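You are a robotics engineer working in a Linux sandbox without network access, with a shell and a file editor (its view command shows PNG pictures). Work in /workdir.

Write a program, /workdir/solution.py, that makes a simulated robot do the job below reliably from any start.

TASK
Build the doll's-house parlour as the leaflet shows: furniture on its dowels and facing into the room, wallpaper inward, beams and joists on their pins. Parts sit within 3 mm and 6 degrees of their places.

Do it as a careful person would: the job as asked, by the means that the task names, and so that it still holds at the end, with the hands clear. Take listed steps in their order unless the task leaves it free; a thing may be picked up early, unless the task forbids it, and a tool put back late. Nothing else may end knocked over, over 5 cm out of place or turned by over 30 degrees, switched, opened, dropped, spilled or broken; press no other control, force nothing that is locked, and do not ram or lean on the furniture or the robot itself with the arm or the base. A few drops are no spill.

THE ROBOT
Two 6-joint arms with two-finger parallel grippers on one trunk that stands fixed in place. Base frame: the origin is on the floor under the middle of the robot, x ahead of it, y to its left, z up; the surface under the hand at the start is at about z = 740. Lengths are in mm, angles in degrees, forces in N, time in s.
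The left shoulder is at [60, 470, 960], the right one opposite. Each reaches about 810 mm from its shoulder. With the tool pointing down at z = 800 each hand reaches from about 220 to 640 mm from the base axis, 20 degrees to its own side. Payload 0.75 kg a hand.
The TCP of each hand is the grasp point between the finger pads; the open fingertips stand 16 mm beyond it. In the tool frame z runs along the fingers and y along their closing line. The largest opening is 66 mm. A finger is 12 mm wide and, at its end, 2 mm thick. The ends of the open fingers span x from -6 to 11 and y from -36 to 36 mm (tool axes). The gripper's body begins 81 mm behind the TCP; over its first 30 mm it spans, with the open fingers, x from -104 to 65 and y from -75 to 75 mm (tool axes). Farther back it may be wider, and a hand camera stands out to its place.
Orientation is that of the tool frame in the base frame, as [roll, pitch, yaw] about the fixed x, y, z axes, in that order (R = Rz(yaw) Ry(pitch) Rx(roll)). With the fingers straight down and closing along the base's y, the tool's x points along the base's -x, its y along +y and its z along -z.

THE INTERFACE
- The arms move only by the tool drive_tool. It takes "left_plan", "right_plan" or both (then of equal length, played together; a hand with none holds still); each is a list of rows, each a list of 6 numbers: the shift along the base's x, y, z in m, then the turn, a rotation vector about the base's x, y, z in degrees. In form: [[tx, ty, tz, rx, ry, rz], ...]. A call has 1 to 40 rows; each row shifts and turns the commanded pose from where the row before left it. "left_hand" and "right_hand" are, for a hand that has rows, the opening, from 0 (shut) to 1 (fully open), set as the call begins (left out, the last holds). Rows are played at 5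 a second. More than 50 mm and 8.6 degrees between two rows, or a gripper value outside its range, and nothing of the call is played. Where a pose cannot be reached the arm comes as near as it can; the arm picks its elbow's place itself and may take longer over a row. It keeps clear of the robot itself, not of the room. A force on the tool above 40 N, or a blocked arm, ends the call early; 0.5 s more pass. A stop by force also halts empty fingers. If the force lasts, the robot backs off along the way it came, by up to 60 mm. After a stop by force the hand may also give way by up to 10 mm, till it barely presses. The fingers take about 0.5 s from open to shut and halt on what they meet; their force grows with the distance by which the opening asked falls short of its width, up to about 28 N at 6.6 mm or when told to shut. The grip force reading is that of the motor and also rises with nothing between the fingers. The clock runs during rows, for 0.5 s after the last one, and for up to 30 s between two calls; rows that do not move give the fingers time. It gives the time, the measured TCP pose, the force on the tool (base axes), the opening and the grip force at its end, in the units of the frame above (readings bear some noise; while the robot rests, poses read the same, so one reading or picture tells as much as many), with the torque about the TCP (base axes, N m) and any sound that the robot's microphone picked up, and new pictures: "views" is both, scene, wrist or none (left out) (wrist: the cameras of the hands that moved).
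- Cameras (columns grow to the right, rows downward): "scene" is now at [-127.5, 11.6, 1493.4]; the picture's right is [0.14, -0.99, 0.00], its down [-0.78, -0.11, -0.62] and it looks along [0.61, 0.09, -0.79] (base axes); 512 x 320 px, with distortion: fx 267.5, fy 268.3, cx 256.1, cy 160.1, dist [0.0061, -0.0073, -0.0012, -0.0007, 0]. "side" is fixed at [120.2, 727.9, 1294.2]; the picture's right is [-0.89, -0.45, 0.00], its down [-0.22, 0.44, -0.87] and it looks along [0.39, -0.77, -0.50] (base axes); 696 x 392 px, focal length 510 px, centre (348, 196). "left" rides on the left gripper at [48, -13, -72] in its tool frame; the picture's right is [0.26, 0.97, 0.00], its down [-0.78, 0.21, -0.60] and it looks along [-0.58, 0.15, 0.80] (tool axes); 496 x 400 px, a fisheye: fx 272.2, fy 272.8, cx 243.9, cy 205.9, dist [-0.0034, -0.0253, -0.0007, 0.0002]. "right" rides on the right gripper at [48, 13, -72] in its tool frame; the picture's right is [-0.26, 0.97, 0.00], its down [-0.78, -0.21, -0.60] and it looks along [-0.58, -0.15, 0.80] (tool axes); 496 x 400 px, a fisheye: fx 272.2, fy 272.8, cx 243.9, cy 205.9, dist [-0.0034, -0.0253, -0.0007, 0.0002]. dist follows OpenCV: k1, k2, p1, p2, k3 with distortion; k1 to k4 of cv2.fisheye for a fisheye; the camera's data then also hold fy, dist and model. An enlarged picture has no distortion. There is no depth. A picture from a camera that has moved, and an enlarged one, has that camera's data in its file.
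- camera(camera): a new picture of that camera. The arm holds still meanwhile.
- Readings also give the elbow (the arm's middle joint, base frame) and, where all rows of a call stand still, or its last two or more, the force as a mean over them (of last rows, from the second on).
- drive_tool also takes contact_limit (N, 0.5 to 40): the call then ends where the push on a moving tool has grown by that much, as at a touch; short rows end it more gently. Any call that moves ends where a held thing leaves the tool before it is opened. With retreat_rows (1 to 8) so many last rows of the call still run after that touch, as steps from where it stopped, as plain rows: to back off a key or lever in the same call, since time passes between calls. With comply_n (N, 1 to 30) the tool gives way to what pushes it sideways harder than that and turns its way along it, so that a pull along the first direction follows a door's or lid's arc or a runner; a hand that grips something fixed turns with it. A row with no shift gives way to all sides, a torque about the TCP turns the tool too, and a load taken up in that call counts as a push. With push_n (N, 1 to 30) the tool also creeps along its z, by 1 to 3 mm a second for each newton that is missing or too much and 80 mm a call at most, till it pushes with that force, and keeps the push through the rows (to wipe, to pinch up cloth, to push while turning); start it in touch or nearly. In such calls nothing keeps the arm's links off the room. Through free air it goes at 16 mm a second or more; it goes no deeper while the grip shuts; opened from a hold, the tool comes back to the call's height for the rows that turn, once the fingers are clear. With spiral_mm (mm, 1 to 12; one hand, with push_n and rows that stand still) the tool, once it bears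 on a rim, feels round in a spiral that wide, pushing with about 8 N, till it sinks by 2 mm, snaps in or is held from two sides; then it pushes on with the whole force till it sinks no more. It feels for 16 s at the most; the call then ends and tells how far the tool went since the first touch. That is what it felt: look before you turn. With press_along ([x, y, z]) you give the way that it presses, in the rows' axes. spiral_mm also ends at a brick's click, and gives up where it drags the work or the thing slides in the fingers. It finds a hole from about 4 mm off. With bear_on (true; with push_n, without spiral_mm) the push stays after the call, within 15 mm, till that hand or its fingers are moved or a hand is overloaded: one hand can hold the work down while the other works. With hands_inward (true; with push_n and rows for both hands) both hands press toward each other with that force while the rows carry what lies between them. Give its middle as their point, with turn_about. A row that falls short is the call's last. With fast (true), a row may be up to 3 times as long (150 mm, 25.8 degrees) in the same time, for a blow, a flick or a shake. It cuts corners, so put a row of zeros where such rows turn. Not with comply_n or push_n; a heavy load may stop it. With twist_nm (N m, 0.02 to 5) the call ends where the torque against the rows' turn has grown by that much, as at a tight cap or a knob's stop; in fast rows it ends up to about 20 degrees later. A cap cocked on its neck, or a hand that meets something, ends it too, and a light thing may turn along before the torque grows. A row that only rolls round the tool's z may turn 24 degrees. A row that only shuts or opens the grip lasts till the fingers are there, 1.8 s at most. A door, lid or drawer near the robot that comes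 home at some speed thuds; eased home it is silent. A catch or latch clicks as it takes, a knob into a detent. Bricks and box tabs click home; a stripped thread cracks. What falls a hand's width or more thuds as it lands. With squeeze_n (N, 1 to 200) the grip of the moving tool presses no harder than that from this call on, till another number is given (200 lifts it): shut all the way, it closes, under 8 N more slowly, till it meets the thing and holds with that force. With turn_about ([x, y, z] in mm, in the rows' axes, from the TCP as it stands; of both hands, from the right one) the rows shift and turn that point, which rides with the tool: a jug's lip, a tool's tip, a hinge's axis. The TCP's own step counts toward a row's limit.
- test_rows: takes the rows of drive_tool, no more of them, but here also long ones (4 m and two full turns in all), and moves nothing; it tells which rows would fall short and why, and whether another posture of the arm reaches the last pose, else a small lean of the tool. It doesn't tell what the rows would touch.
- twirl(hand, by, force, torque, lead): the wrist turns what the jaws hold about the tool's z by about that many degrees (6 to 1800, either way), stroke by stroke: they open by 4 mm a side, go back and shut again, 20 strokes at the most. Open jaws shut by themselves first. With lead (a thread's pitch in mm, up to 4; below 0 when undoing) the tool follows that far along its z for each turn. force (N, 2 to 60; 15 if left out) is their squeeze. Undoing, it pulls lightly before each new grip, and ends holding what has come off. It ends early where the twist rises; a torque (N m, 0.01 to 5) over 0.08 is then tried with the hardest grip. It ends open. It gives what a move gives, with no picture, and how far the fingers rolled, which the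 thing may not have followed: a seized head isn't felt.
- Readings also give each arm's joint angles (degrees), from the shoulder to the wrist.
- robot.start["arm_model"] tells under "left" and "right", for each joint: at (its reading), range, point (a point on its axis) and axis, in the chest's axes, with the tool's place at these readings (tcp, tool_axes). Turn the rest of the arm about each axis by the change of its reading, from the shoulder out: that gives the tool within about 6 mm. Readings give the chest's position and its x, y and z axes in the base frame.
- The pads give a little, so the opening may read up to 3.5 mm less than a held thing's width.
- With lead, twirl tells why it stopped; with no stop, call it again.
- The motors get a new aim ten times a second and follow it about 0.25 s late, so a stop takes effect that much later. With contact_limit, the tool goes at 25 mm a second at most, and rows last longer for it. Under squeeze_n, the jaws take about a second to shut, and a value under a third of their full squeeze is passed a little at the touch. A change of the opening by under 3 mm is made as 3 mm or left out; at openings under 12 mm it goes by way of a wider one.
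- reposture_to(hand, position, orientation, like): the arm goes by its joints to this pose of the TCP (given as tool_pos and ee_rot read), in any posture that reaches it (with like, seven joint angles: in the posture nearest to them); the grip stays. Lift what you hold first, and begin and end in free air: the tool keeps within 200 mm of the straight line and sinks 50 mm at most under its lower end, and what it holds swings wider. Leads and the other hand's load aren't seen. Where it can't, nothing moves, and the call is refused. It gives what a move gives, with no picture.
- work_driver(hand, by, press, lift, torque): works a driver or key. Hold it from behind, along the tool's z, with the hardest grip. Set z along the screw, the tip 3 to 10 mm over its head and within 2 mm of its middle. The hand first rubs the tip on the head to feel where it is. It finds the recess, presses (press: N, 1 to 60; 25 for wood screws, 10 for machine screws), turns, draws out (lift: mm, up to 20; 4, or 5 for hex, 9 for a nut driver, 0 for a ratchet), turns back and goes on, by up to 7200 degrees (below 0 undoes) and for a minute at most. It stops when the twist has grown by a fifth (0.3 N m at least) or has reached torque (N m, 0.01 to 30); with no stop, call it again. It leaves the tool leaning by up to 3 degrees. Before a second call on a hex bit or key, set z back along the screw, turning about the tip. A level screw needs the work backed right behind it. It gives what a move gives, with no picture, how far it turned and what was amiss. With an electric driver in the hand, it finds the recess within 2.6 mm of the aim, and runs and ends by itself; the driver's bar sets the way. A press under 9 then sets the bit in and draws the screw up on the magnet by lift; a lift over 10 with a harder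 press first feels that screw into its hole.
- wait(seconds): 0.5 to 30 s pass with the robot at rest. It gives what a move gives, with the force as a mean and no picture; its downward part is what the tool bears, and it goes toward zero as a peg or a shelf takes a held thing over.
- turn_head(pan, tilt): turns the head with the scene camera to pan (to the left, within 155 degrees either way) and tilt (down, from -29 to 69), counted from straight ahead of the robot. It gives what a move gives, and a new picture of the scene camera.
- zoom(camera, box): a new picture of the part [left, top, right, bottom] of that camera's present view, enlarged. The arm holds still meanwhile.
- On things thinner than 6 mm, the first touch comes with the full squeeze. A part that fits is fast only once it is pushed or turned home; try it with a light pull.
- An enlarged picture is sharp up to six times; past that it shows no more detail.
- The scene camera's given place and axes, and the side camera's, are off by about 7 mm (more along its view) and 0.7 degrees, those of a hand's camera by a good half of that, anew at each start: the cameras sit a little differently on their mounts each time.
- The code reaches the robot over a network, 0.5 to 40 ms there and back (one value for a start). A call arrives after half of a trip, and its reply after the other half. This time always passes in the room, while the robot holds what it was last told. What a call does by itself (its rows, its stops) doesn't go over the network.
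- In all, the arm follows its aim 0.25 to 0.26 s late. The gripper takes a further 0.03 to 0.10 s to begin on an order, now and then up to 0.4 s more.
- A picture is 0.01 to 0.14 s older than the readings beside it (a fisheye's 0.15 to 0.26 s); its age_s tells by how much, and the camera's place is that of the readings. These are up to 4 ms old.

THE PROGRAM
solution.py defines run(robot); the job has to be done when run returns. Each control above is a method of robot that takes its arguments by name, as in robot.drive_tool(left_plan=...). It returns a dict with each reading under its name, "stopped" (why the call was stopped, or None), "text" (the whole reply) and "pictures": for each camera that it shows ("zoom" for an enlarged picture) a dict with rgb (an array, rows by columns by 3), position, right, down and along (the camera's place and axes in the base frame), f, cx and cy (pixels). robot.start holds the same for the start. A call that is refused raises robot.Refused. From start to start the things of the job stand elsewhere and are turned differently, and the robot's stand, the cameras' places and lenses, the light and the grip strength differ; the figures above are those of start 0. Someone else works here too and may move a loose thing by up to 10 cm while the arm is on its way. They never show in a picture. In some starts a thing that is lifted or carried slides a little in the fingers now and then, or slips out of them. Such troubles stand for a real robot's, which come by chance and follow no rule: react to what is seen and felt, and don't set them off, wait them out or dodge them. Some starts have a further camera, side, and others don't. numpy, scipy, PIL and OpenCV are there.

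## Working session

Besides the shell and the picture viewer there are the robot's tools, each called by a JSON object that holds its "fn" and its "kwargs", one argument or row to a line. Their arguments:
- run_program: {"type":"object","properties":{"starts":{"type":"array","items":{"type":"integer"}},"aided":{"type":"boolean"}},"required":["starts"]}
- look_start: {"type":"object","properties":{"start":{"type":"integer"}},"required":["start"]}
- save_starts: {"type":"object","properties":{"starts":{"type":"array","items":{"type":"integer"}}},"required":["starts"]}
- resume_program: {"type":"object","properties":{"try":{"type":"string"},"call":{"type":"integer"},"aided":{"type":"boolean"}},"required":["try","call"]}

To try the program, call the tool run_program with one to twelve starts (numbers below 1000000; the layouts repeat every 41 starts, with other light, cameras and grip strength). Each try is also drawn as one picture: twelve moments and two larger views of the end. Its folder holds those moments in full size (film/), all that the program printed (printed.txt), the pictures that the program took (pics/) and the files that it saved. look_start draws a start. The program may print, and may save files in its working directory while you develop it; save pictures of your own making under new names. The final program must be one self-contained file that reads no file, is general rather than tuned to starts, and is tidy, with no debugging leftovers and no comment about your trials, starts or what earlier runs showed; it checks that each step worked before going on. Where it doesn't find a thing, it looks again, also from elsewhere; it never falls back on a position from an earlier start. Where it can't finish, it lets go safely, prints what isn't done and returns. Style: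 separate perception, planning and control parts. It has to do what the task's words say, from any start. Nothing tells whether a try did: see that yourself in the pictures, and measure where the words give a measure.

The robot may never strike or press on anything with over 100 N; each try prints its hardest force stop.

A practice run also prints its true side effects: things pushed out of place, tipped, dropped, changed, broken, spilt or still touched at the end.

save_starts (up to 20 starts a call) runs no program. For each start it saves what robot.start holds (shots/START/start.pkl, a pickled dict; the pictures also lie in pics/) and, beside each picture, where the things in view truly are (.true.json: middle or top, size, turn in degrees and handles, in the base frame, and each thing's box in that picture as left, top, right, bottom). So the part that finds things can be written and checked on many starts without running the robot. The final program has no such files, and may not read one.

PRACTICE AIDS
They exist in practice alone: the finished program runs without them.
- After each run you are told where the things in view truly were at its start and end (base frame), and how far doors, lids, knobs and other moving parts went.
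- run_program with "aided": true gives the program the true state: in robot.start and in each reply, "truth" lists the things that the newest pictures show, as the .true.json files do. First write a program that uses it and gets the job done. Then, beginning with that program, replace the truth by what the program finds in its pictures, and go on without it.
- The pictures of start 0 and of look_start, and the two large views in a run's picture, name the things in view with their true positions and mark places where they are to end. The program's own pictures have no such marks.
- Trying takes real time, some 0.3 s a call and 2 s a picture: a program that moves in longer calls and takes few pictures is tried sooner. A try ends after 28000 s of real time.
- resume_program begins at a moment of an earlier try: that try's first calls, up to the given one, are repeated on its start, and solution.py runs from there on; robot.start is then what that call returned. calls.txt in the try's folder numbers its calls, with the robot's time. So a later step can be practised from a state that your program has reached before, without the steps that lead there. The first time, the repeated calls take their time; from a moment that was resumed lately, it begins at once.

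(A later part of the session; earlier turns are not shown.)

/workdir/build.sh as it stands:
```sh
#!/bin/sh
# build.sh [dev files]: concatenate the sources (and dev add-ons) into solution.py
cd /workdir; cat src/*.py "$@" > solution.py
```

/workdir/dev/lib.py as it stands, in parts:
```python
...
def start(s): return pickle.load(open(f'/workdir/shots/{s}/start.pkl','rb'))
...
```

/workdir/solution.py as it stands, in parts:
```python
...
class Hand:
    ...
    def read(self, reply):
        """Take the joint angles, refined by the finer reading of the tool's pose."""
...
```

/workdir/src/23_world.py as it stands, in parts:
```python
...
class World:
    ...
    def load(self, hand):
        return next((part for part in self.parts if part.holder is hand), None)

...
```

```bash
cd /workdir; cat src/40_hand.py src/42_moves.py src/44_job.py dev/spy.py dev/x4.py
```

```text
# ======================================================================================
# Control: one arm
# ======================================================================================

class Trouble(Exception):
    """A step did not go as planned."""


class Hand:
    """Drives one arm, making up for its joints' sag and friction."""

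    def __init__(self, link, name):
        self.link, self.name, self.side = link, name, SIDES[name]
        self.command = None
        self.slack = np.zeros((6, 2))
        self.slack_doubt = np.tile(np.diag([0.15, 0.07]) ** 2, (6, 1, 1))
        self.read(link.robot.start)

    def read(self, reply):
        """Take the joint angles, refined by the finer reading of the tool's pose."""
        q = np.delete(np.array(reply[self.name + "_joint angles"], float), 2)
        self.read_tool = pose(reply[self.name + "_tool_pos"], Rotation.from_euler(
            "xyz", reply[self.name + "_ee_rot"], degrees=True).as_matrix())
        weight = np.array([12, 12, 12, 20, 20, 20])
        J = joint_motions(self.side, q, self.read_tool[:3, 3]) * weight[:, None]
        miss = gap(forward(self.side, q), self.read_tool) * weight
        self.q = q + np.linalg.solve(J.T @ J + 20 ** 2 * np.eye(6), J.T @ miss)
        self.opening = float(reply[self.name + "_opening"])
        self.force = np.array(reply[self.name + "_contact_force"], float)

    def _lead(self, q, heading):
        """How far the command has to lie beyond each joint to keep it moving that way (0: to rest)."""
        levers = gravity_levers(self.side, q)
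        sag = levers @ (1.0, 0.55, 0.2) + levers[:, 2] * (0, 0, 0, 0.3, 0.1, 0)
        friction = np.array([0.34, 0.05 + 0.57 * abs(sag[1]), 0.33, 0.13, 0.13, 0.28])
        return -sag + heading * (friction + self.slack[:, 1])

    def _learn(self, miss, heading, travel):
        """Update the estimates of the command and of the friction by how far a move fell short."""
        self.slack_doubt[:, 0, 0] += (0.002 * min(travel, 60)) ** 2 + 0.02 ** 2
        self.slack_doubt[:, 1, 1] += (0.0006 * min(travel, 60)) ** 2
        h = np.c_[np.ones(6), heading] * np.abs(heading)[:, None]
        ph = np.einsum("jab,jb->ja", self.slack_doubt, h)
        gain = ph / ((ph * h).sum(1) + 0.08 ** 2)[:, None]
        self.slack_doubt -= gain[:, :, None] * ph[:, None]
        self.slack[:, 1] = np.clip(self.slack[:, 1] + gain[:, 1] * miss, -0.12, 0.3)
        self.command = forward(self.side, backward(self.side, self.command) - gain[:, 0] * miss)

    def _lose_track(self):
        self.command = forward(self.side, self.q + self._lead(self.q, 0))
        self.slack_doubt[:, 0, 0] += 0.5 ** 2

    def _rows_to(self, goal):
        """Rows that take the command to a pose, in the steps of 0.1 mm and 0.01 degrees that the robot takes."""
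        step, rows = gap(self.command, goal), []
        for left in range(int(max(np.linalg.norm(step[:3]) / 49, np.linalg.norm(step[3:]) / 8.5)) + 1, 0, -1):
            step = gap(self.command, goal) / left
            shift, angle = step[:3].round(1), step[3:].round(2)
            self.command = pose(self.command[:3, 3] + shift, turn(angle) @ self.command[:3, :3])
            rows.append([*(shift / 1000).round(4).tolist(), *angle.tolist()])
        return rows

    def swing_to(self, q):
        """Go by the joints, through free air, to a known command."""
        goal = forward(self.side, q + self._lead(q, 0))
        self.link.call("reposture_to", hand=self.name, position=goal[:3, 3].tolist(), like=np.insert(q, 2, 0).tolist(),
                       orientation=Rotation.from_matrix(goal[:3, :3]).as_euler("xyz", degrees=True).tolist())
        self.command = goal

    def follow(self, postures, free=True, settle=2, opening=None, look=False, **options):
        """Play postures (as readings), one a row. Free says that nothing is expected to touch."""
        if self.command is None:
            self._lose_track()
        postures = np.reshape(postures, (-1, 6))
        commands, heading, anchor, start = [], np.zeros(6), self.q.copy(), self.q.copy()
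        for index, q in enumerate(postures):
            ahead = postures[min(index + 2, len(postures) - 1)] - anchor
            heading = np.where(np.abs(ahead) > (0.02, 0.04, 0.04, 0.05, 0.05, 0.1), np.sign(ahead), heading)
            heading = np.where(np.abs(q - anchor) > 0.1, np.sign(q - anchor), heading)
            anchor = np.where(heading * (q - anchor) > 0, q, anchor)
            commands.append(q + self._lead(q, heading))
        if commands:
            commands += [commands[-1]] * settle + [postures[-1] + self._lead(postures[-1], 0)]
        rows = [row for c in commands for row in self._rows_to(forward(self.side, c))] or [[0.0] * 6] * settle
        if opening is not None:
            options[self.name + "_hand"] = float(np.clip(opening / FULL_OPENING, 0, 1))
        for chunk in np.array_split(np.arange(len(rows)), (len(rows) + 39) // 40):
            views = "wrist" if look and chunk[-1] == len(rows) - 1 else "none"
            reply = self.link.call("drive_tool", views=views, **{self.name + "_plan": [rows[k] for k in chunk]}, **options)
            if reply["stopped"]:
                self._lose_track()
                raise Trouble(f"the {self.name} arm stopped: {reply['stopped']}")
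            if "out of reach" in reply["text"]:
                free = False
        if free and commands:
            self._learn((postures[-1] - self.q) * (np.abs(self.q - start) > 0.04), heading, np.linalg.norm(self.q - start))
        return reply


class Link:
    """The robot, and the latest of its readings."""

    def __init__(self, robot):
        self.robot, self.listeners = robot, []

    def call(self, control, **arguments):
        try:
            reply = getattr(self.robot, control)(**arguments)
        except self.robot.Refused as refusal:
            raise Trouble(f"{control} was refused: {refusal}") from None
        if "left_tool_pos" in reply:
            for listener in self.listeners:
                listener(reply)
        return reply


# ======================================================================================
# Control: moves in the kit frame
# ======================================================================================

def rest_pose(side):
    """Where a hand waits, in the base frame: out to its side, pointing down."""
    return pose((330, 480 * side, 1040), np.diag([-1.0, 1, -1]))


class Mover:
    def __init__(self, world, planner):
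        self.world, self.planner = world, planner

    def _readings(self, hand, tools):
        return [self.world.reckoning.readings(hand.side, tool) for tool in tools]

    def _route(self, hand, tool, opening):
        space = self.planner.space(hand, opening=max(hand.opening, opening or 0))
        goal = space.joints(tool)
        if not space.reaches(goal, -1) or space.clearance(goal)[0] < 0.5:
            return None
        found = space.route(space.joints(self.world.tool(hand)), goal)
        if found is None:
            return None
        way, clear = found
        rows = np.r_[0, np.cumsum(np.maximum(space.strides(way) / pace_for(clear[1:]), np.abs(np.diff(way, axis=0)).max(1) / 9))]
        marks = np.linspace(0, rows[-1], int(rows[-1]) + 2)[1:]
        return space.tools(np.array([np.interp(marks, rows, joint) for joint in way.T]).T)

    def travel(self, hand, tool, opening=None, look=False):
        """Take a hand round all obstacles to a pose; the other hand makes way if it has to."""
        way, other = self._route(hand, tool, opening), self.world.other(hand)
        if way is None and not self.world.load(other) and not self.resting(other):
            self.rest(other)
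            way = self._route(hand, tool, opening)
        if way is None:
            raise Trouble(f"no clear way for the {hand.name} hand")
        return hand.follow(self._readings(hand, way), opening=opening, look=look)

    def resting(self, hand):
        return np.linalg.norm(gap(hand.read_tool, rest_pose(hand.side))) < 30

    def rest(self, hand):
        if not self.resting(hand):
            way = self._route(hand, inverse(self.world.reckoning.kit) @ rest_pose(hand.side), None)
            if way is None:
                raise Trouble(f"no clear way back for the {hand.name} hand")
            hand.follow(self._readings(hand, way))

    def glide(self, hand, *tools, step=5, **options):
        """Go straight from pose to pose, by step mm a row."""
        way = [self.world.tool(hand)]
        for tool in tools:
            start, count = way[-1], int(np.linalg.norm(gap(way[-1], tool) * (1, 1, 1, 2, 2, 2)) / step) + 1
            way += [blend(start, tool, (k + 1) / count) for k in range(count)]
        return hand.follow(self._readings(hand, way[1:]), **options)

    def carry(self, part, *poses, **options):
        """Glide so that a held part goes through some poses."""
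        return self.glide(part.holder, *[at @ inverse(part.grip) for at in poses], **options)

    @staticmethod
    def open_to(hand, opening, look=False, **options):
        return hand.follow([], opening=opening, settle=4, look=look, **options)

    @staticmethod
    def relax(hand):
        """Take the spring out of an arm that bears on something."""
        hand.follow([hand.q], free=False, settle=0)


# ======================================================================================
# Control: the steps of the job
# ======================================================================================

STANDING = spread_of((2.5, 2.5, 0.7), (1, 1, 4))


class Builder:
    def __init__(self, link, world, eyes):
        self.link, self.world, self.eyes = link, world, eyes
        self.planner = Planner(world)
        self.mover = Mover(world, self.planner)
        self.random = np.random.default_rng(0)

    def warm_up(self, hand):
        """Let a hand see its own fingers and the floor from two sides, to learn its errors."""
        def looking(x, y, z, heading, tilt):
            return pose((x, y * hand.side, z), turn(-heading * hand.side * Z) @ turn(-tilt * Y) @ np.diag([-1.0, 1, -1]))

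        replies = [self.mover.travel(hand, looking(-75, 75, 200, 30, 25), FULL_OPENING, look=True)]
        replies += [self.mover.open_to(hand, opening, look=True) for opening in (40, 18)]
        self.eyes.calibrate(hand, replies)
        self.eyes.from_hand(hand, replies[-1])
        self.eyes.from_hand(hand, self.mover.travel(hand, looking(-100, 130, 210, 70, 35), 50, look=True))

    def _in_fingers(self, hand, slide, pivot, firm=1.0):
        """Covariance of a part's pose between the pads, which it may have slid along."""
        tool = self.world.tool(hand)
        axes = np.kron(np.eye(2), tool[:3, :3])
        return repivot(axes @ spread_of((slide, 0.6 * firm, slide), (firm, 1.5 * slide, firm)) @ axes.T, apply(tool, PAD), pivot)

    def _close_on(self, part, hold):
        """Bring the open fingers round a part, by sight, and shut them."""
        hand, mover = hold.hand, self.mover
        reply = mover.travel(hand, part.pose @ hold.grasp @ pose(-STAND_OFF * Z), hold.opening, look=True)
        for back, doubt in ((14, 1), (0, 0.3), (0, 0.15), (0, 0.15)):
            views = [self.eyes.from_hand(hand, reply)]
            if part.holder:
                prior = spread_of(2.5, 2) * doubt
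                views.append(self.eyes.from_hand(part.holder)) if doubt == 1 else None
            else:
                prior = part.doubt * doubt
                views.append(self.eyes.from_head(apply(part.pose, part.shape.points))) if doubt == 1 else None
            if not self.eyes.measure(part, views, prior) and doubt == 1:
                raise Trouble(f"the {part.name} is not where it was")
            goal = part.pose @ hold.grasp @ pose(-back * Z)
            if (np.abs((inverse(goal) @ self.world.tool(hand))[:3, 3]) < (1.8, 1.3, 1.8)).all():
                break
            reply = mover.glide(hand, goal, look=True)
        mover.open_to(hand, 0)
        mover.open_to(hand, 0)
        if not hold.width - 3.5 < hand.opening < hold.width + 4.5:
            mover.open_to(hand, hold.opening)
            mover.glide(hand, self.world.tool(hand) @ pose(-STAND_OFF * Z))
            raise Trouble(f"the fingers missed the {part.name}")

    def _seat_in_fingers(self, part, hold):
        """Reckon that the pads have squared and centred the part."""
        grip = inverse(self.world.tool(hold.hand)) @ part.pose
        face = grip[:3, :3] @ hold.grasp[:3, 1]
        square = motion(np.r_[0, 0, 0, np.degrees(np.cross(face, Y))], PAD) @ grip
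        part.holder, part.grip = hold.hand, shifted(square, -apply(square, hold.grasp[:3, 3] + hold.grasp[:3, :3] @ PAD)[1] * Y)
        self.world.refresh()

    def pick(self, part, hold):
        self._close_on(part, hold)
        self._seat_in_fingers(part, hold)
        part.place = None
        tool = self.world.tool(hold.hand)
        self.mover.glide(hold.hand, shifted(tool, 14 * Z), shifted(tool, 28 * Z) @ pose(-4 * Z), step=4, free=False)

    def pass_over(self, part, hold, meeting):
        giver, mover = part.holder, self.mover
        mover.travel(giver, meeting @ inverse(part.grip))
        self._close_on(part, hold)
        self._seat_in_fingers(part, hold)
        mover.open_to(giver, giver.opening + PLAY - 3)
        views = [self.eyes.from_hand(giver, mover.glide(giver, self.world.tool(giver) @ pose(-45 * Z), step=7, look=True)),
                 self.eyes.from_hand(hold.hand)]
        self.eyes.measure(part, views, self._in_fingers(hold.hand, 1.5, part.middle))

    def _watch(self, part, slide, reply=None):
        hand = part.holder
        views = [self.eyes.from_hand(hand, reply), self.eyes.from_hand(self.world.other(hand)),
                 self.eyes.from_head(apply(part.pose, part.shape.points))]
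        self.eyes.measure(part, views, self._in_fingers(hand, slide, part.middle))
        return views

    def fit(self, part, place):
        hand, mover = part.holder, self.mover
        watcher = self.world.other(hand)
        _, seat, early = self.planner.finish(part, place)

        def above(height):
            return shifted(seat, height * Z)

        reply = mover.travel(hand, above(place.entry + HOVER + 8) @ inverse(part.grip), look=True)
        views = [self.eyes.from_hand(hand, reply), self.eyes.from_head(apply(part.pose, part.shape.points))]
        self.eyes.measure(part, views, self._in_fingers(hand, 2.5, part.middle))
        tools = [above(height) @ inverse(part.grip) @ pose(-back * Z) for height, back in ((early, 0), (early, 30), (place.entry, 0))]
        focus = apply(above(place.entry + 12), (0, 0, part.shape.low[2]))
        vantages = self.planner.vantages(watcher, focus, tools)
        if vantages:
            mover.travel(watcher, self.eyes.best_vantage(watcher, vantages, part, views), FULL_OPENING)
        self._watch(part, 2)
        for attempt in range(14):
            reply = mover.carry(part, above(place.entry + HOVER - 1), look=attempt % 3 == 0)
            if attempt % 3 == 0:
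                self._watch(part, 0.8, reply)
            for _ in range(4):
                if np.linalg.norm(gap(seat, part.pose)[:2]) < 0.7:
                    break
                mover.carry(part, above(place.entry + HOVER - 2))
            mover.carry(part, above(place.entry - 6), step=3, free=False)
            if part.pose[2, 3] < seat[2, 3] + place.entry - 2.5:
                break
        else:
            raise Trouble(f"the {part.name} does not go in")
        reply = mover.carry(part, above(early - 4 * (not early)), step=5, free=False, look=True)
        self._watch(part, 1, reply)
        mover.relax(hand)
        mover.open_to(hand, hand.opening + 7.7)
        part.holder, part.pose, part.place, place.part = None, seat, place, part
        tool = self.world.tool(hand)
        reply = mover.glide(hand, shifted(tool, Z) @ pose(-14 * Z), shifted(tool, 4 * Z) @ pose(-36 * Z), look=True)
        views = [self.eyes.from_hand(hand, reply), self.eyes.from_hand(watcher)]
        self.eyes.measure(part, views, spread_of((1, 1, 2), 1.5))

    def bring(self, part, place):
        for _ in range(5):
            if part.holder and np.isfinite(self.planner.finish(part, place)[0]):
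                return self.fit(part, place)
            plan = self.planner.plan(part, place)
            if plan is None:
                raise Trouble(f"no way to bring the {part.name} to its place")
            _, holds, meetings = plan
            if part.holder:
                self.pass_over(part, holds[1], meetings[0])
            else:
                self.pick(part, holds[0])

# ---------------- development aids ----------------
import pickle,time,os,traceback
np.set_printoptions(precision=2,suppress=True,linewidth=190)
_log=open('log.txt','w');_S={'n':0,'t':0,'calls':0};os.makedirs('ov',exist_ok=True)
def log(*a): print(*a,file=_log,flush=True)
KINDS={'fireplace':'fireplace','dresser':'dresser','clock':'clock','armchair':'armchair','table':'table','post':'post','long wall':'long wall','door':'door wall','window':'window wall','beam':'beam','joist':'joist'}
def _draw(view,outs):
    im=(255*(view.rgb[...,::-1].clip(0,255)/255)**.6).astype(np.uint8);im=cv2.resize(im,None,fx=1.5,fy=1.5,interpolation=cv2.INTER_CUBIC)
    for o in outs:
        if not len(o): continue
        o.search(4);pl,su=o.match(np.zeros(len(o)),0.8)
        for q,s in zip(o.pixels,su): cv2.circle(im,tuple(np.rint(((q+.5)*1.5-.5)*4).astype(int)),3,(0,255,0) if s>0.5 else (0,0,255),-1,cv2.LINE_AA,2)
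    return im
def _wrap(cls,name,after=None,before=None):
    f=getattr(cls,name)
    def g(*a,**k):
        st=before(*a,**k) if before else None
        r=f(*a,**k)
        if after: after(r,st,*a,**k)
        return r
    setattr(cls,name,g)
def _call(r,st,s,control,**k):
    _S['t']=r.get('time',_S['t']);_S['calls']+=control not in('camera','zoom','test_rows');_S['last']=r
    x=[l for l in r['text'].split('\n') if not any(l.startswith(p) for p in('time','left_','right_','left joints','right joints','chest','head pan'))]
    if control=='drive_tool' and any('pic' not in l for l in x): log('   TEXT',[l for l in x if 'pic' not in l])
_wrap(Link,'call',_call)
def _fh(r,st,s,h,*a,**k):
    d=gap(st,s.world.tool(h));sd=np.sqrt(np.diag(r.doubt))
    if np.abs(d[:3]).max()>1.2 or sd[:3].max()>.45: log('    look',h.name[0],d,'sd',sd)
_wrap(Eyes,'from_hand',_fh,lambda s,h,*a,**k:s.world.tool(h))
def _ms(f,st,s,part,views,doubt=None):
    _S['n']+=1;n=_S['n']
    log('   measure#%d'%n,part.name,'d',gap(st,part.pose),f and ('sh %.2f'%f.share,np.round(f.counts).astype(int).tolist()),f and np.sqrt(np.diag(f.covariance)),'at',part.pose[:3,3],'lean %.1f yaw %.1f'%(lean_of(part.pose),yaw_of(part.pose)))
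    ims=[_draw(v,[s._outline(v,part)]) for v in views];H=max(i.shape[0] for i in ims)
    cv2.imwrite('ov/%03d.jpg'%n,np.hstack([np.pad(i,((0,H-i.shape[0]),(0,0),(0,0))) for i in ims]),[1,88])
_wrap(Eyes,'measure',_ms,lambda s,part,*a,**k:part.pose)
_wrap(Mover,'travel',lambda r,st,s,h,T,*a,**k:log('  travel',h.name[0],'err',gap(T,s.world.tool(h)),'q',h.q.round(),'t %.0f c%d'%(_S['t'],_S['calls'])))
_wrap(Mover,'glide',lambda r,st,s,h,*T,**k:log('  glide',h.name[0],'by',gap(st,T[-1])[:3].round(1),'err',gap(T[-1],s.world.tool(h)),'F',h.force,'op',h.opening),lambda s,h,*a,**k:s.world.tool(h))
_wrap(Builder,'_close_on',lambda r,st,s,p,h:log(' closed',h.hand.name,h.width,h.hand.opening,'c%d'%_S['calls']))
def gdesc(h,P=np.eye(4)):
    T=P@h.grasp;z=T[:3,2];return '%s w%.0f at%s tilt%.0f az%.0f'%(h.hand.name[0],h.width,apply(h.grasp,PAD).round().astype(int),np.degrees(np.arccos(-z[2])),np.degrees(np.arctan2(z[1],z[0])))
_wrap(Planner,'plan',lambda r,st,s,p,pl:log(' plan',p.name,r and (round(r[0],1),[gdesc(h,p.pose if k==0 else pl.pose) for k,h in enumerate(r[1])]),'%.1fs'%(time.time()-st)),lambda *a:time.time())
_wrap(Builder,'fit',lambda r,st,s,p,pl:log(' FITTED',p.name,(p.pose[:3,3]-pl.pose[:3,3]),'lean %.1f'%lean_of(p.pose),'t %.0f c%d'%(_S['t'],_S['calls'])),lambda s,p,pl:log(' fit',p.name,pl.pose[:3,3],'c%d'%_S['calls']))
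def truth_parts(truth):
    w=min((t for t in truth if 'post' in t['name']),key=lambda t:t['centre'][1]);O=np.array([w['centre'][0]+145,w['centre'][1]-194,750.]);out=[]
    for t in truth:
        k=next(v for n,v in KINDS.items() if n in t['name']);R=turn(t['yaw']*Z)
        out.append(Part(k,pose(np.array(t['centre'])-O-R@SHAPES[k].middle,R),STANDING+spread_of(0,(0,2*('wall' in k),0))))
    return out
def run(robot):
    link=Link(robot);hands=[Hand(link,n) for n in SIDES]
    for h in hands: link.listeners.append(h.read)
    for h in hands: h.swing_to(backward(h.side,rest_pose(h.side)))
    r=link.call('turn_head',pan=0,tilt=46);v=View(r['pictures']['scene']);K=find_kit(v)
    w=World(K,hands);link.listeners.append(w.refresh);w.parts=truth_parts(r['truth']);B=Builder(link,w,Eyes(link,w,v))
    for h in hands: B.warm_up(h);B.mover.rest(h)
    for step in leaflet_steps():
        for place in step:
            opts=[(B.planner.plan(p,place),p) for p in w.parts if p.name==place.kind and not p.place][:2]
            opts=[o for o in opts if o[0]]
            if not opts or any(not s.part for s in place.supports): log('SKIP',place.kind);continue
            p=min(opts,key=lambda o:o[0][0])[1];log('PART',p.name)
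            B.bring(p,place)
    for h in hands: B.mover.rest(h)
```

```bash
cd /workdir; ./build.sh dev/spy.py dev/x4.py; python -c "import ast;ast.parse(open('solution.py').read())"; cat dev/lib.py dev/mont.py dev/p1.py
```

```text
import sys,glob,pickle,time,os,json
sys.path.insert(0,'/workdir/dev')
for _f in sorted(glob.glob('/workdir/src/*.py')): exec(compile(open(_f).read(),_f,'exec'))
from mont import mont
from truth import things
np.set_printoptions(precision=2,suppress=True,linewidth=170)
def origin(s):
    w=[t for t in things(s) if 'post' in t['name']]
    return pose((w[0]['centre'][0]+145,w[0]['centre'][1]-194,750))
def start(s): return pickle.load(open(f'/workdir/shots/{s}/start.pkl','rb'))
def draw(view,outs,scale=2):
    im=cv2.resize(view.rgb[...,::-1].clip(0,255).astype(np.uint8),None,fx=scale,fy=scale,interpolation=cv2.INTER_CUBIC)
    for o in outs:
        if not len(o): continue
        o.search(4);pl,su=o.match(np.zeros(len(o)),0.8)
        for q,s in zip(o.pixels,su):
            cv2.circle(im,tuple(np.rint(((q+.5)*scale-.5)*4).astype(int)),3,(0,255,0) if s>0.5 else (0,0,255),-1,cv2.LINE_AA,2)
    return im
gam=lambda im:(255*(im/255.)**0.6).astype(np.uint8)
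KINDS={'fireplace':'fireplace','dresser':'dresser','clock':'clock','armchair':'armchair','table':'table','post':'post','long wall':'long wall','door':'door wall','window':'window wall','beam':'beam','joist':'joist'}
def pointing(az,tilt,roll=0): return turn(az*Z)@turn(-tilt*Y)@np.diag([-1.,1,-1])@turn(roll*Z)
class FakeHand:
    def __init__(s,n):
        s.name,s.side,s.opening=n,SIDES[n],66;s.q=backward(s.side,pose((330,480*s.side,1040),pointing(0,0)))
def fake_world(s):
    K=origin(s);w=World(K,[FakeHand(n) for n in SIDES])
    for t in things(s):
        k=next(v for n,v in KINDS.items() if n in t['name']);R=turn(t['yaw']*Z)
        w.parts.append(Part(k,pose(np.array(t['centre'])-K[:3,3]-R@SHAPES[k].middle,R),spread_of(2,2)))
    return w
def gdesc(h,P=np.eye(4)):
    T=P@h.grasp;z=T[:3,2];return '%s w%.0f at%s tilt%.0f az%.0f'%(h.hand.name[0],h.width,apply(h.grasp,PAD).round().astype(int),np.degrees(np.arccos(-z[2])),np.degrees(np.arctan2(z[1],z[0])))
import sys,cv2,numpy as np
def mont(files,out,cols=3,scale=1.0,labels=None):
    ims=[cv2.imread(f) if isinstance(f,str) else f for f in files]
    if scale!=1: ims=[cv2.resize(i,None,fx=scale,fy=scale,interpolation=cv2.INTER_AREA if scale<1 else cv2.INTER_CUBIC) for i in ims]
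    h=max(i.shape[0] for i in ims);w=max(i.shape[1] for i in ims)
    rows=(len(ims)+cols-1)//cols
    M=np.zeros((rows*h,cols*w,3),np.uint8)
    for k,i in enumerate(ims):
        r,c=divmod(k,cols);M[r*h:r*h+i.shape[0],c*w:c*w+i.shape[1]]=i
        lab=labels[k] if labels else (files[k].split('/')[-1] if isinstance(files[k],str) else '')
        cv2.putText(M,str(lab),(c*w+3,r*h+14),cv2.FONT_HERSHEY_SIMPLEX,0.45,(0,255,255),1)
    cv2.imwrite(out,M)
if __name__=='__main__':
    mont(sys.argv[4:],sys.argv[1],int(sys.argv[2]),float(sys.argv[3]))
from lib import *
for s in map(int,sys.argv[1:]):
    w=fake_world(s);pl=Planner(w);print('start',s,origin(s)[:2,3])
    for step in leaflet_steps():
        for place in step:
            t=time.time();opts=[(pl.plan(p,place),p) for p in w.parts if p.name==place.kind and not p.place][:2]
            ok=[o for o in opts if o[0]]
            if ok:
                (c,ch,me),p=min(ok,key=lambda o:o[0][0]);P=p.pose
                p.holder=ch[-1].hand;p.grip=inverse(ch[-1].grasp);p.holder.opening=ch[-1].width;fc,at,early=pl.finish(p,place);p.holder.opening=66;p.holder=None
                print(' %-11s %.1f'%(place.kind,c),gdesc(ch[0],P),'|',len(ch),'|',gdesc(ch[-1],at),'early',early,[m[:3,3].round().tolist() for m in me],'%.1fs'%(time.time()-t))
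            else: p=opts[0][1];print(' ',place.kind,'FAIL',[np.isfinite(pl.picking(h,p)).sum() for h in w.hands],[np.isfinite(pl._finishing(h,p,place)).sum() for h in w.hands])
            p.pose=place.pose;p.place=place;place.part=p
```

{"fn": "run_program", "kwargs": {
  "starts": [24],
  "aided": true
}}

```text
start 24: the program crashed; ended at 104 s after 46 calls; force stops 0; side effects: rb dresser is still touched; picture: runs/017_start24/film.png
truly, at the start (base frame, mm): model fireplace middle [346.0, -299.0, 776.0], turned 102.0 degrees; model dresser middle [361.0, -440.0, 789.0], turned 173.0 degrees; model longcase clock middle [418.0, -432.0, 792.0], turned -90.0 degrees; round model table middle [334.0, -216.0, 766.0], turned -37.0 degrees; model armchair middle [408.0, -326.0, 772.0], turned -171.0 degrees; slotted corner post middle [365.0, 270.0, 819.0], turned -90.0 degrees; slotted corner post middle [365.0, 218.0, 819.0], turned -90.0 degrees; slotted corner post middle [365.0, 166.0, 819.0], turned -90.0 degrees; slotted corner post middle [365.0, 114.0, 819.0], turned -90.0 degrees; long wall panel middle [606.0, 192.0, 804.0], turned -90.0 degrees; window wall panel middle [537.0, 192.0, 804.0], turned -90.0 degrees; door wall panel middle [463.0, 192.0, 804.0], turned -90.0 degrees; long ceiling beam middle [612.0, -355.0, 767.0], turned -90.0 degrees; pale ceiling joist middle [516.0, -356.0, 762.0], turned -90.0 degrees; long ceiling beam middle [564.0, -355.0, 767.0], turned -90.0 degrees; pale ceiling joist middle [474.0, -355.0, 762.0], turned -90.0 degrees
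truly, at the end (base frame, mm): model fireplace middle [562.0, -79.0, 794.0], turned -90.0 degrees; model dresser middle [357.0, -441.0, 819.0], turned 173.0 degrees; model longcase clock middle [418.0, -432.0, 792.0], turned -90.0 degrees; round model table middle [334.0, -216.0, 766.0], turned -37.0 degrees; model armchair middle [408.0, -326.0, 772.0], turned -171.0 degrees; slotted corner post middle [365.0, 270.0, 819.0], turned -90.0 degrees; slotted corner post middle [365.0, 218.0, 819.0], turned -90.0 degrees; slotted corner post middle [365.0, 166.0, 819.0], turned -90.0 degrees; slotted corner post middle [365.0, 114.0, 819.0], turned -90.0 degrees; long wall panel middle [606.0, 192.0, 804.0], turned -90.0 degrees; window wall panel middle [537.0, 192.0, 804.0], turned -90.0 degrees; door wall panel middle [463.0, 192.0, 804.0], turned -90.0 degrees; long ceiling beam middle [612.0, -355.0, 767.0], turned -90.0 degrees; pale ceiling joist middle [516.0, -356.0, 762.0], turned -90.0 degrees; long ceiling beam middle [564.0, -355.0, 767.0], turned -90.0 degrees; pale ceiling joist middle [474.0, -355.0, 762.0], turned -90.0 degrees
Traceback (most recent call last):
  File "solution.py", line 1875, in run
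    B.bring(p,place)
    ~~~~~~~^^^^^^^^^
  File "solution.py", line 1803, in bring
    return self.fit(part, place)
           ~~~~~~~~^^^^^^^^^^^^^
  File "solution.py", line 1830, in g
    r=f(*a,**k)
  File "solution.py", line 1768, in fit
    reply = mover.travel(hand, above(place.entry + HOVER + 8) @ inverse(part.grip), look=True)
  File "solution.py", line 1830, in g
    r=f(*a,**k)
  File "solution.py", line 1637, in travel
    raise Trouble(f"no clear way for the {hand.name} hand")
<run_path>.Trouble: no clear way for the right hand
```

```bash
cd /workdir; cat runs/017_start24/log.txt; ls runs/017_start24/ov
```

```text
  travel l err [-2.11 -3.31  0.52 -0.12 -0.07 -0.27] q [ 55.  38.  59. -12.  61.  28.] t 11 c4
    look l [ 5.3   6.21 -1.79 -0.68  1.04  0.04] sd [0.71 0.66 0.68 0.12 0.17 0.08]
  travel l err [ 2.07  2.36  0.18 -0.04 -0.25  0.44] q [ 46.  20.  90.  20.  40. -36.] t 17 c7
    look l [ 0.12 -0.46  0.82 -0.35 -0.28  0.09] sd [0.69 0.48 0.72 0.1  0.13 0.09]
  travel r err [-1.39  0.39 -0.5   0.06  0.29  0.24] q [42. 13. 97. -6. 45. 15.] t 24 c9
    look r [ 2.33 -2.09  2.66  0.98  0.15  1.11] sd [0.74 0.58 0.69 0.1  0.17 0.09]
  travel r err [ 2.43 -1.91  0.05 -0.02 -0.16 -0.61] q [ 26.   4. 112.  34.  43. -63.] t 30 c12
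    look r [ 1.32 -0.87  1.28  0.59 -0.58 -0.24] sd [0.65 0.49 0.74 0.11 0.13 0.08]
 plan fireplace (np.float64(2.8), ['r w18 at[ 0  0 50] tilt50 az-78']) 0.9s
PART fireplace
 plan fireplace (np.float64(2.8), ['r w18 at[ 0  0 50] tilt50 az-78']) 0.3s
  travel r err [ 0.28  1.11 -0.51 -0.05  0.26  0.16] q [ 56.  36. 100. -37.  85. -29.] t 42 c14
    look r [ 0.01 -1.49  0.47 -0.17 -0.1   0.59] sd [0.6  0.57 0.66 0.17 0.2  0.07]
   measure#1 fireplace d [ 0.08  0.15  0.05 -0.15 -0.18  0.42] ('sh 0.85', [146, 100]) [0.25 0.32 0.45 0.23 0.22 0.18] at [-163.92 -218.85    0.15] lean 0.2 yaw 102.4
  glide r by [  2.6 -14.3 -12.8] err [ 0.48 -0.65 -0.55 -0.02  0.17 -0.05] F [ 0.6  0.2 -1.7] op 31.9
    look r [-0.74 -0.23 -0.15  0.05  0.15 -0.18] sd [0.5  0.5  0.52 0.15 0.17 0.08]
   measure#2 fireplace d [ 0.03 -0.04 -0.07  0.03 -0.04  0.02] ('sh 0.74', [137]) [0.24 0.34 0.36 0.24 0.26 0.19] at [-163.9  -218.88    0.07] lean 0.3 yaw 102.4
  glide r by [ 2.6 -9.7 -8.3] err [-0.56 -0.43  1.31 -0.09 -0.09  0.17] F [-1.4 -1.3 -0.3] op 31.9
    look r [-0.36  0.04 -0.21  0.02  0.01 -0.06] sd [0.42 0.46 0.5  0.15 0.15 0.07]
   measure#3 fireplace d [-0.13 -0.16 -0.06 -0.13  0.18 -0.14] ('sh 0.62', [163]) [0.21 0.31 0.26 0.2  0.19 0.17] at [-164.03 -219.04    0.01] lean 0.3 yaw 102.3
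 closed right 17.9 17.1 c18
  glide r by [-0.7  3.  30.6] err [ 0.16 -0.08 -0.63 -0.11  0.21 -0.24] F [ 1.1  0.3 -1.2] op 17.1
 fit fireplace [52.  0. 18.] c19
  travel r err [ 1.   -1.17 -0.71 -0.09 -0.04 -0.29] q [25. 55. 58. 53. 58. 90.] t 60 c20
    look r [ 0.13 -0.72 -2.06 -0.52  0.47  0.27] sd [0.35 0.42 0.27 0.11 0.09 0.07]
   measure#4 fireplace d [-1.02 -0.4  -0.84  0.11  0.73 -0.26] ('sh 0.60', [65, 102]) [0.2  0.17 0.3  0.22 0.25 0.17] at [51.72 -2.85 33.83] lean 1.3 yaw -90.3
  travel l err [-4.26  1.18  2.01 -0.29  0.09 -0.07] q [43. 46. 62. 25. 34. 30.] t 64 c21
    look l [-0.31  0.33 -0.83 -0.01  0.08 -0.07] sd [0.53 0.27 0.43 0.08 0.15 0.09]
   measure#5 fireplace d [-0.   -0.19  0.28 -0.4   0.05  0.23] ('sh 0.59', [70, 108, 90]) [0.17 0.15 0.23 0.16 0.22 0.16] at [51.82 -2.8  34.65] lean 1.5 yaw -90.0
  glide r by [-1.   1.9 -6.2] err [ 0.08  0.31  1.01 -0.01 -0.15  0.08] F [-0.2  0.4  0.5] op 17.1
    look l [0.3  0.17 0.05 0.01 0.04 0.01] sd [0.48 0.26 0.39 0.08 0.14 0.08]
   measure#6 fireplace d [-0.05  0.12 -0.35  0.51  0.05 -0.06] ('sh 0.53', [59, 99, 77]) [0.17 0.15 0.23 0.18 0.23 0.17] at [52.45  0.43 29.34] lean 0.5 yaw -90.0
  glide r by [ -0.4   0.1 -10.8] err [ 0.88  0.66  3.24  0.15 -0.21  0.17] F [ 0.1 -0.7  1.8] op 17.1
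  glide r by [-0.9 -0.7 -7.7] err [ 1.01  0.65  3.79  0.11 -0.18  0.  ] F [-1.6 -0.7  0.4] op 17.1
   measure#7 fireplace d [-0.55 -0.97  0.43 -1.56  0.57 -0.01] ('sh 0.59', [71, 89, 100]) [0.16 0.14 0.23 0.17 0.23 0.2 ] at [52.49 -0.26 18.27] lean 1.5 yaw -90.0
  glide r by [ -0.6 -27.5  27.3] err [-1.37  1.28  0.43 -0.06 -0.08  0.32] F [-2.7 -0.1 -0.6] op 25.1
   measure#8 fireplace d [-0.17  0.29 -0.32 -0.02  0.13  0.66] ('sh 0.63', [93, 142]) [0.16 0.19 0.28 0.21 0.21 0.18] at [51.83  0.29 17.68] lean 0.1 yaw -89.3
 FITTED fireplace [-0.17  0.29 -0.32] lean 0.1 t 76 c27
 plan dresser (np.float64(7.6), ['r w14 at[-4  2 78] tilt50 az-7']) 1.3s
PART dresser
 plan dresser (np.float64(7.6), ['r w14 at[-4  2 78] tilt50 az-7']) 0.6s
  travel r err [-0.19  1.55  0.11  0.25 -0.04 -0.22] q [  25.   -5.  166. -137.   35.  -16.] t 88 c29
    look r [-5.15  0.2  -1.41 -0.21  1.04  0.33] sd [0.55 0.6  0.66 0.13 0.16 0.09]
   measure#9 dresser d [-0.22 -0.05  0.51 -0.27 -0.07  0.24] ('sh 0.74', [124, 34]) [0.34 0.27 0.47 0.2  0.23 0.22] at [-149.22 -360.05    0.06] lean 0.3 yaw 173.2
  glide r by [ 20.2  -3.3 -11.1] err [ 0.77 -0.02  0.24  0.12 -0.09  0.17] F [-0.5  0.   1.2] op 27.9
    look r [ 0.66 -0.19 -0.13  0.1   0.04  0.08] sd [0.47 0.51 0.54 0.12 0.14 0.09]
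   measure#10 dresser d [ 0.38  0.01 -0.1   0.12 -0.03  0.03] ('sh 0.68', [153]) [0.31 0.31 0.36 0.2  0.22 0.19] at [-148.84 -360.04   -0.04] lean 0.2 yaw 173.3
  glide r by [ 9.6 -1.3 -9.2] err [ 1.13 -0.3   0.4   0.01 -0.14  0.21] F [-0.5  0.5  0.5] op 27.9
    look r [-0.05 -0.11 -0.32  0.02  0.06 -0.03] sd [0.45 0.46 0.48 0.11 0.14 0.09]
   measure#11 dresser d [-0.11 -0.05 -0.07 -0.02  0.01  0.02] ('sh 0.60', [133]) [0.29 0.3  0.26 0.18 0.19 0.2 ] at [-148.95 -360.09   -0.11] lean 0.2 yaw 173.3
 closed right 13.75 13.0 c33
  glide r by [-3.1  0.4 30.5] err [-0.8  -1.57 -1.44 -0.1   0.3  -0.37] F [-0.3  0.4 -1.8] op 13.0
 fit dresser [52. 61. 18.] c34
001.jpg
002.jpg
003.jpg
004.jpg
005.jpg
006.jpg
007.jpg
008.jpg
009.jpg
010.jpg
011.jpg
```

View /workdir/runs/017_start24/film.png

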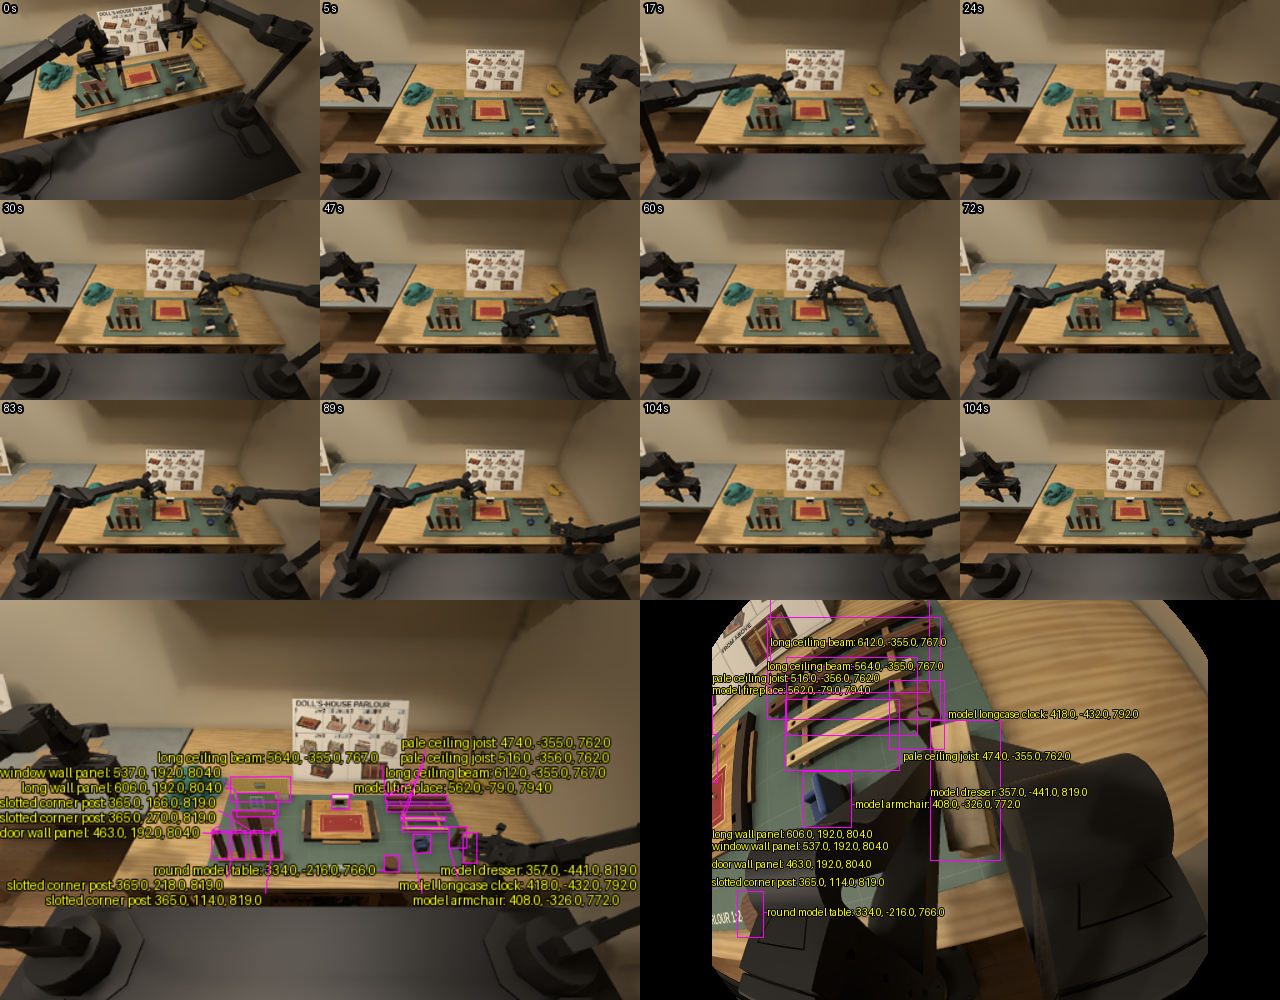

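```bash
cd /workdir; python -c "
import pickle
s=pickle.load(open('shots/0/start.pkl','rb'))
for j in s['arm_model']['right']['joints'] if 'joints' in s['arm_model']['right'] else s['arm_model']['right']: print(j)
print(s.keys())
"; cat runs/017_start24/calls.txt | head -60 | cut -c1-150
```

```text
at
range
point
axis
slides
tcp
tool_axes
dict_keys(['stopped', 'text', 'time', 'left_tool_pos', 'left_ee_rot', 'left_contact_force', 'left_ft_torque', 'left_opening', 'left_gripper_force', 'left_joint angles', 'left_elbow', 'right_tool_pos', 'right_ee_rot', 'right_contact_force', 'right_ft_torque', 'right_opening', 'right_gripper_force', 'right_joint angles', 'right_elbow', 'chest position', 'chest axes', 'head pan, tilt', 'pictures', 'arm_model'])
1 2.0 s reposture_to
2 3.5 s reposture_to
3 4.7 s turn_head
4 10.6 s drive_tool
5 12.1 s drive_tool
6 13.6 s drive_tool
7 16.8 s drive_tool
8 20.9 s drive_tool
9 23.9 s drive_tool
10 25.4 s drive_tool
11 26.9 s drive_tool
12 30.4 s drive_tool
13 34.8 s drive_tool
14 41.6 s drive_tool
15 41.6 s zoom
16 43.8 s drive_tool
17 45.6 s drive_tool
18 47.2 s drive_tool
19 48.6 s drive_tool
20 51.5 s drive_tool
21 59.9 s drive_tool
22 60.1 s zoom
23 64.5 s drive_tool
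24 64.6 s camera
25 64.7 s camera
26 64.8 s zoom
27 66.6 s drive_tool
28 66.8 s camera
29 66.9 s zoom
30 69.1 s drive_tool
31 70.6 s drive_tool
32 70.7 s camera
33 70.8 s zoom
34 72.0 s drive_tool
35 73.4 s drive_tool
36 76.1 s drive_tool
37 76.2 s camera
38 83.5 s drive_tool
39 88.5 s drive_tool
40 88.7 s zoom
41 90.9 s drive_tool
42 92.8 s drive_tool
43 94.3 s drive_tool
44 95.8 s drive_tool
45 98.7 s drive_tool
46 104.3 s drive_tool
```

View /workdir/runs/017_start24/ov/006.jpg

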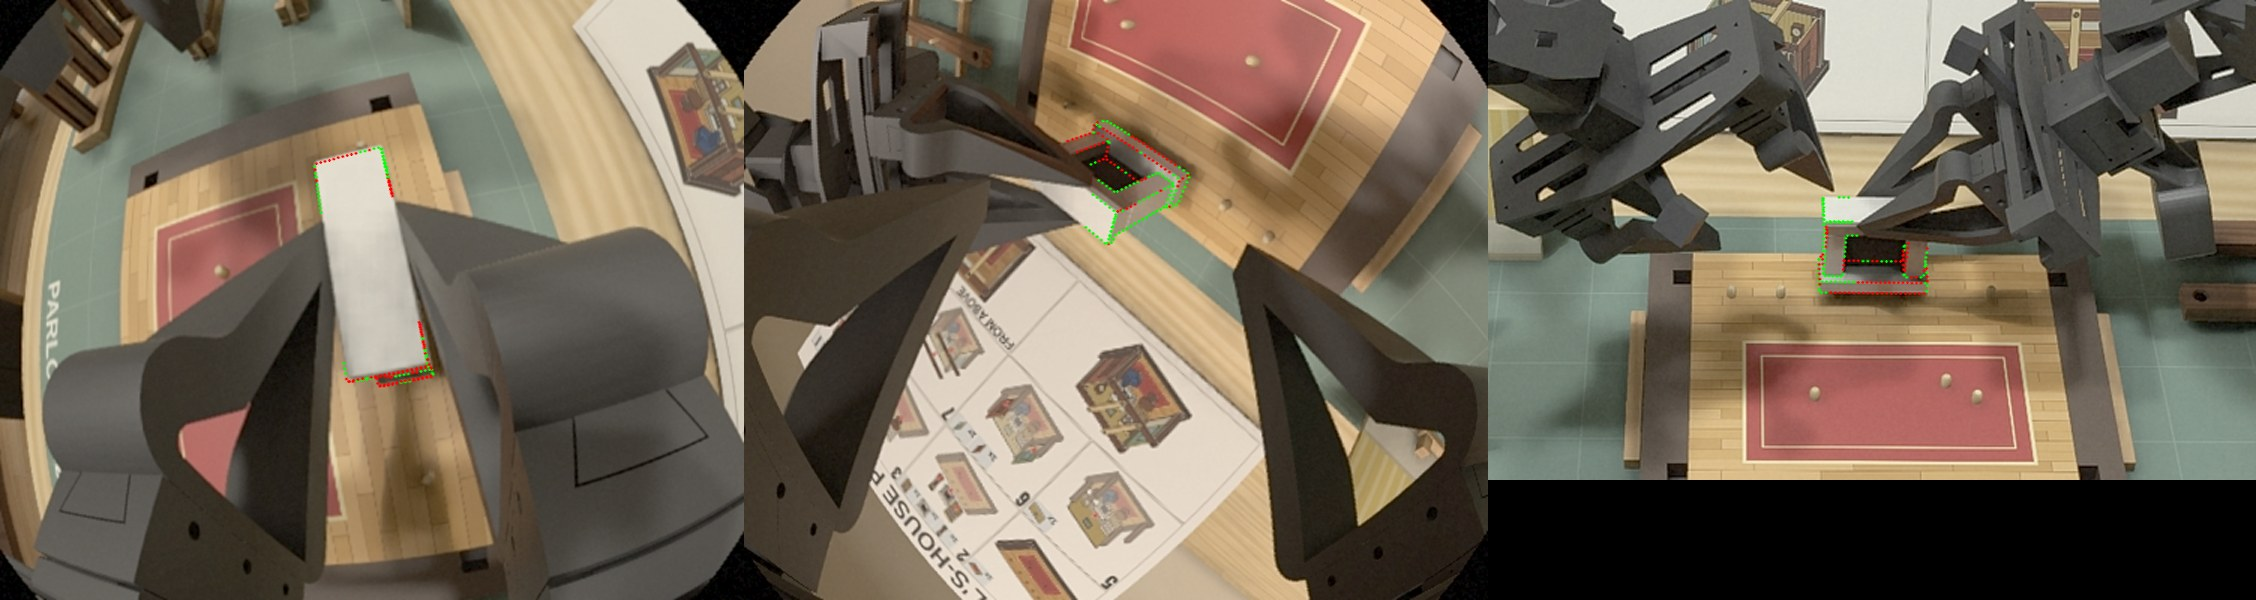

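```bash
cd /workdir; python -c "
import pickle
s=pickle.load(open('shots/0/start.pkl','rb'))
print(s['arm_model']['right']['range'])
"
cat > dev/fw.py <<'E'
# freeze the world of a run for offline debugging
E
grep -n "J3\|166" -r dev/*.py | head
```

```text
[[-175.0, 175.0], [-104.0, 70.0], [0.0, 0.0], [2.0, 178.0], [-175.0, 175.0], [-105.0, 126.0], [-175.0, 175.0]]
```

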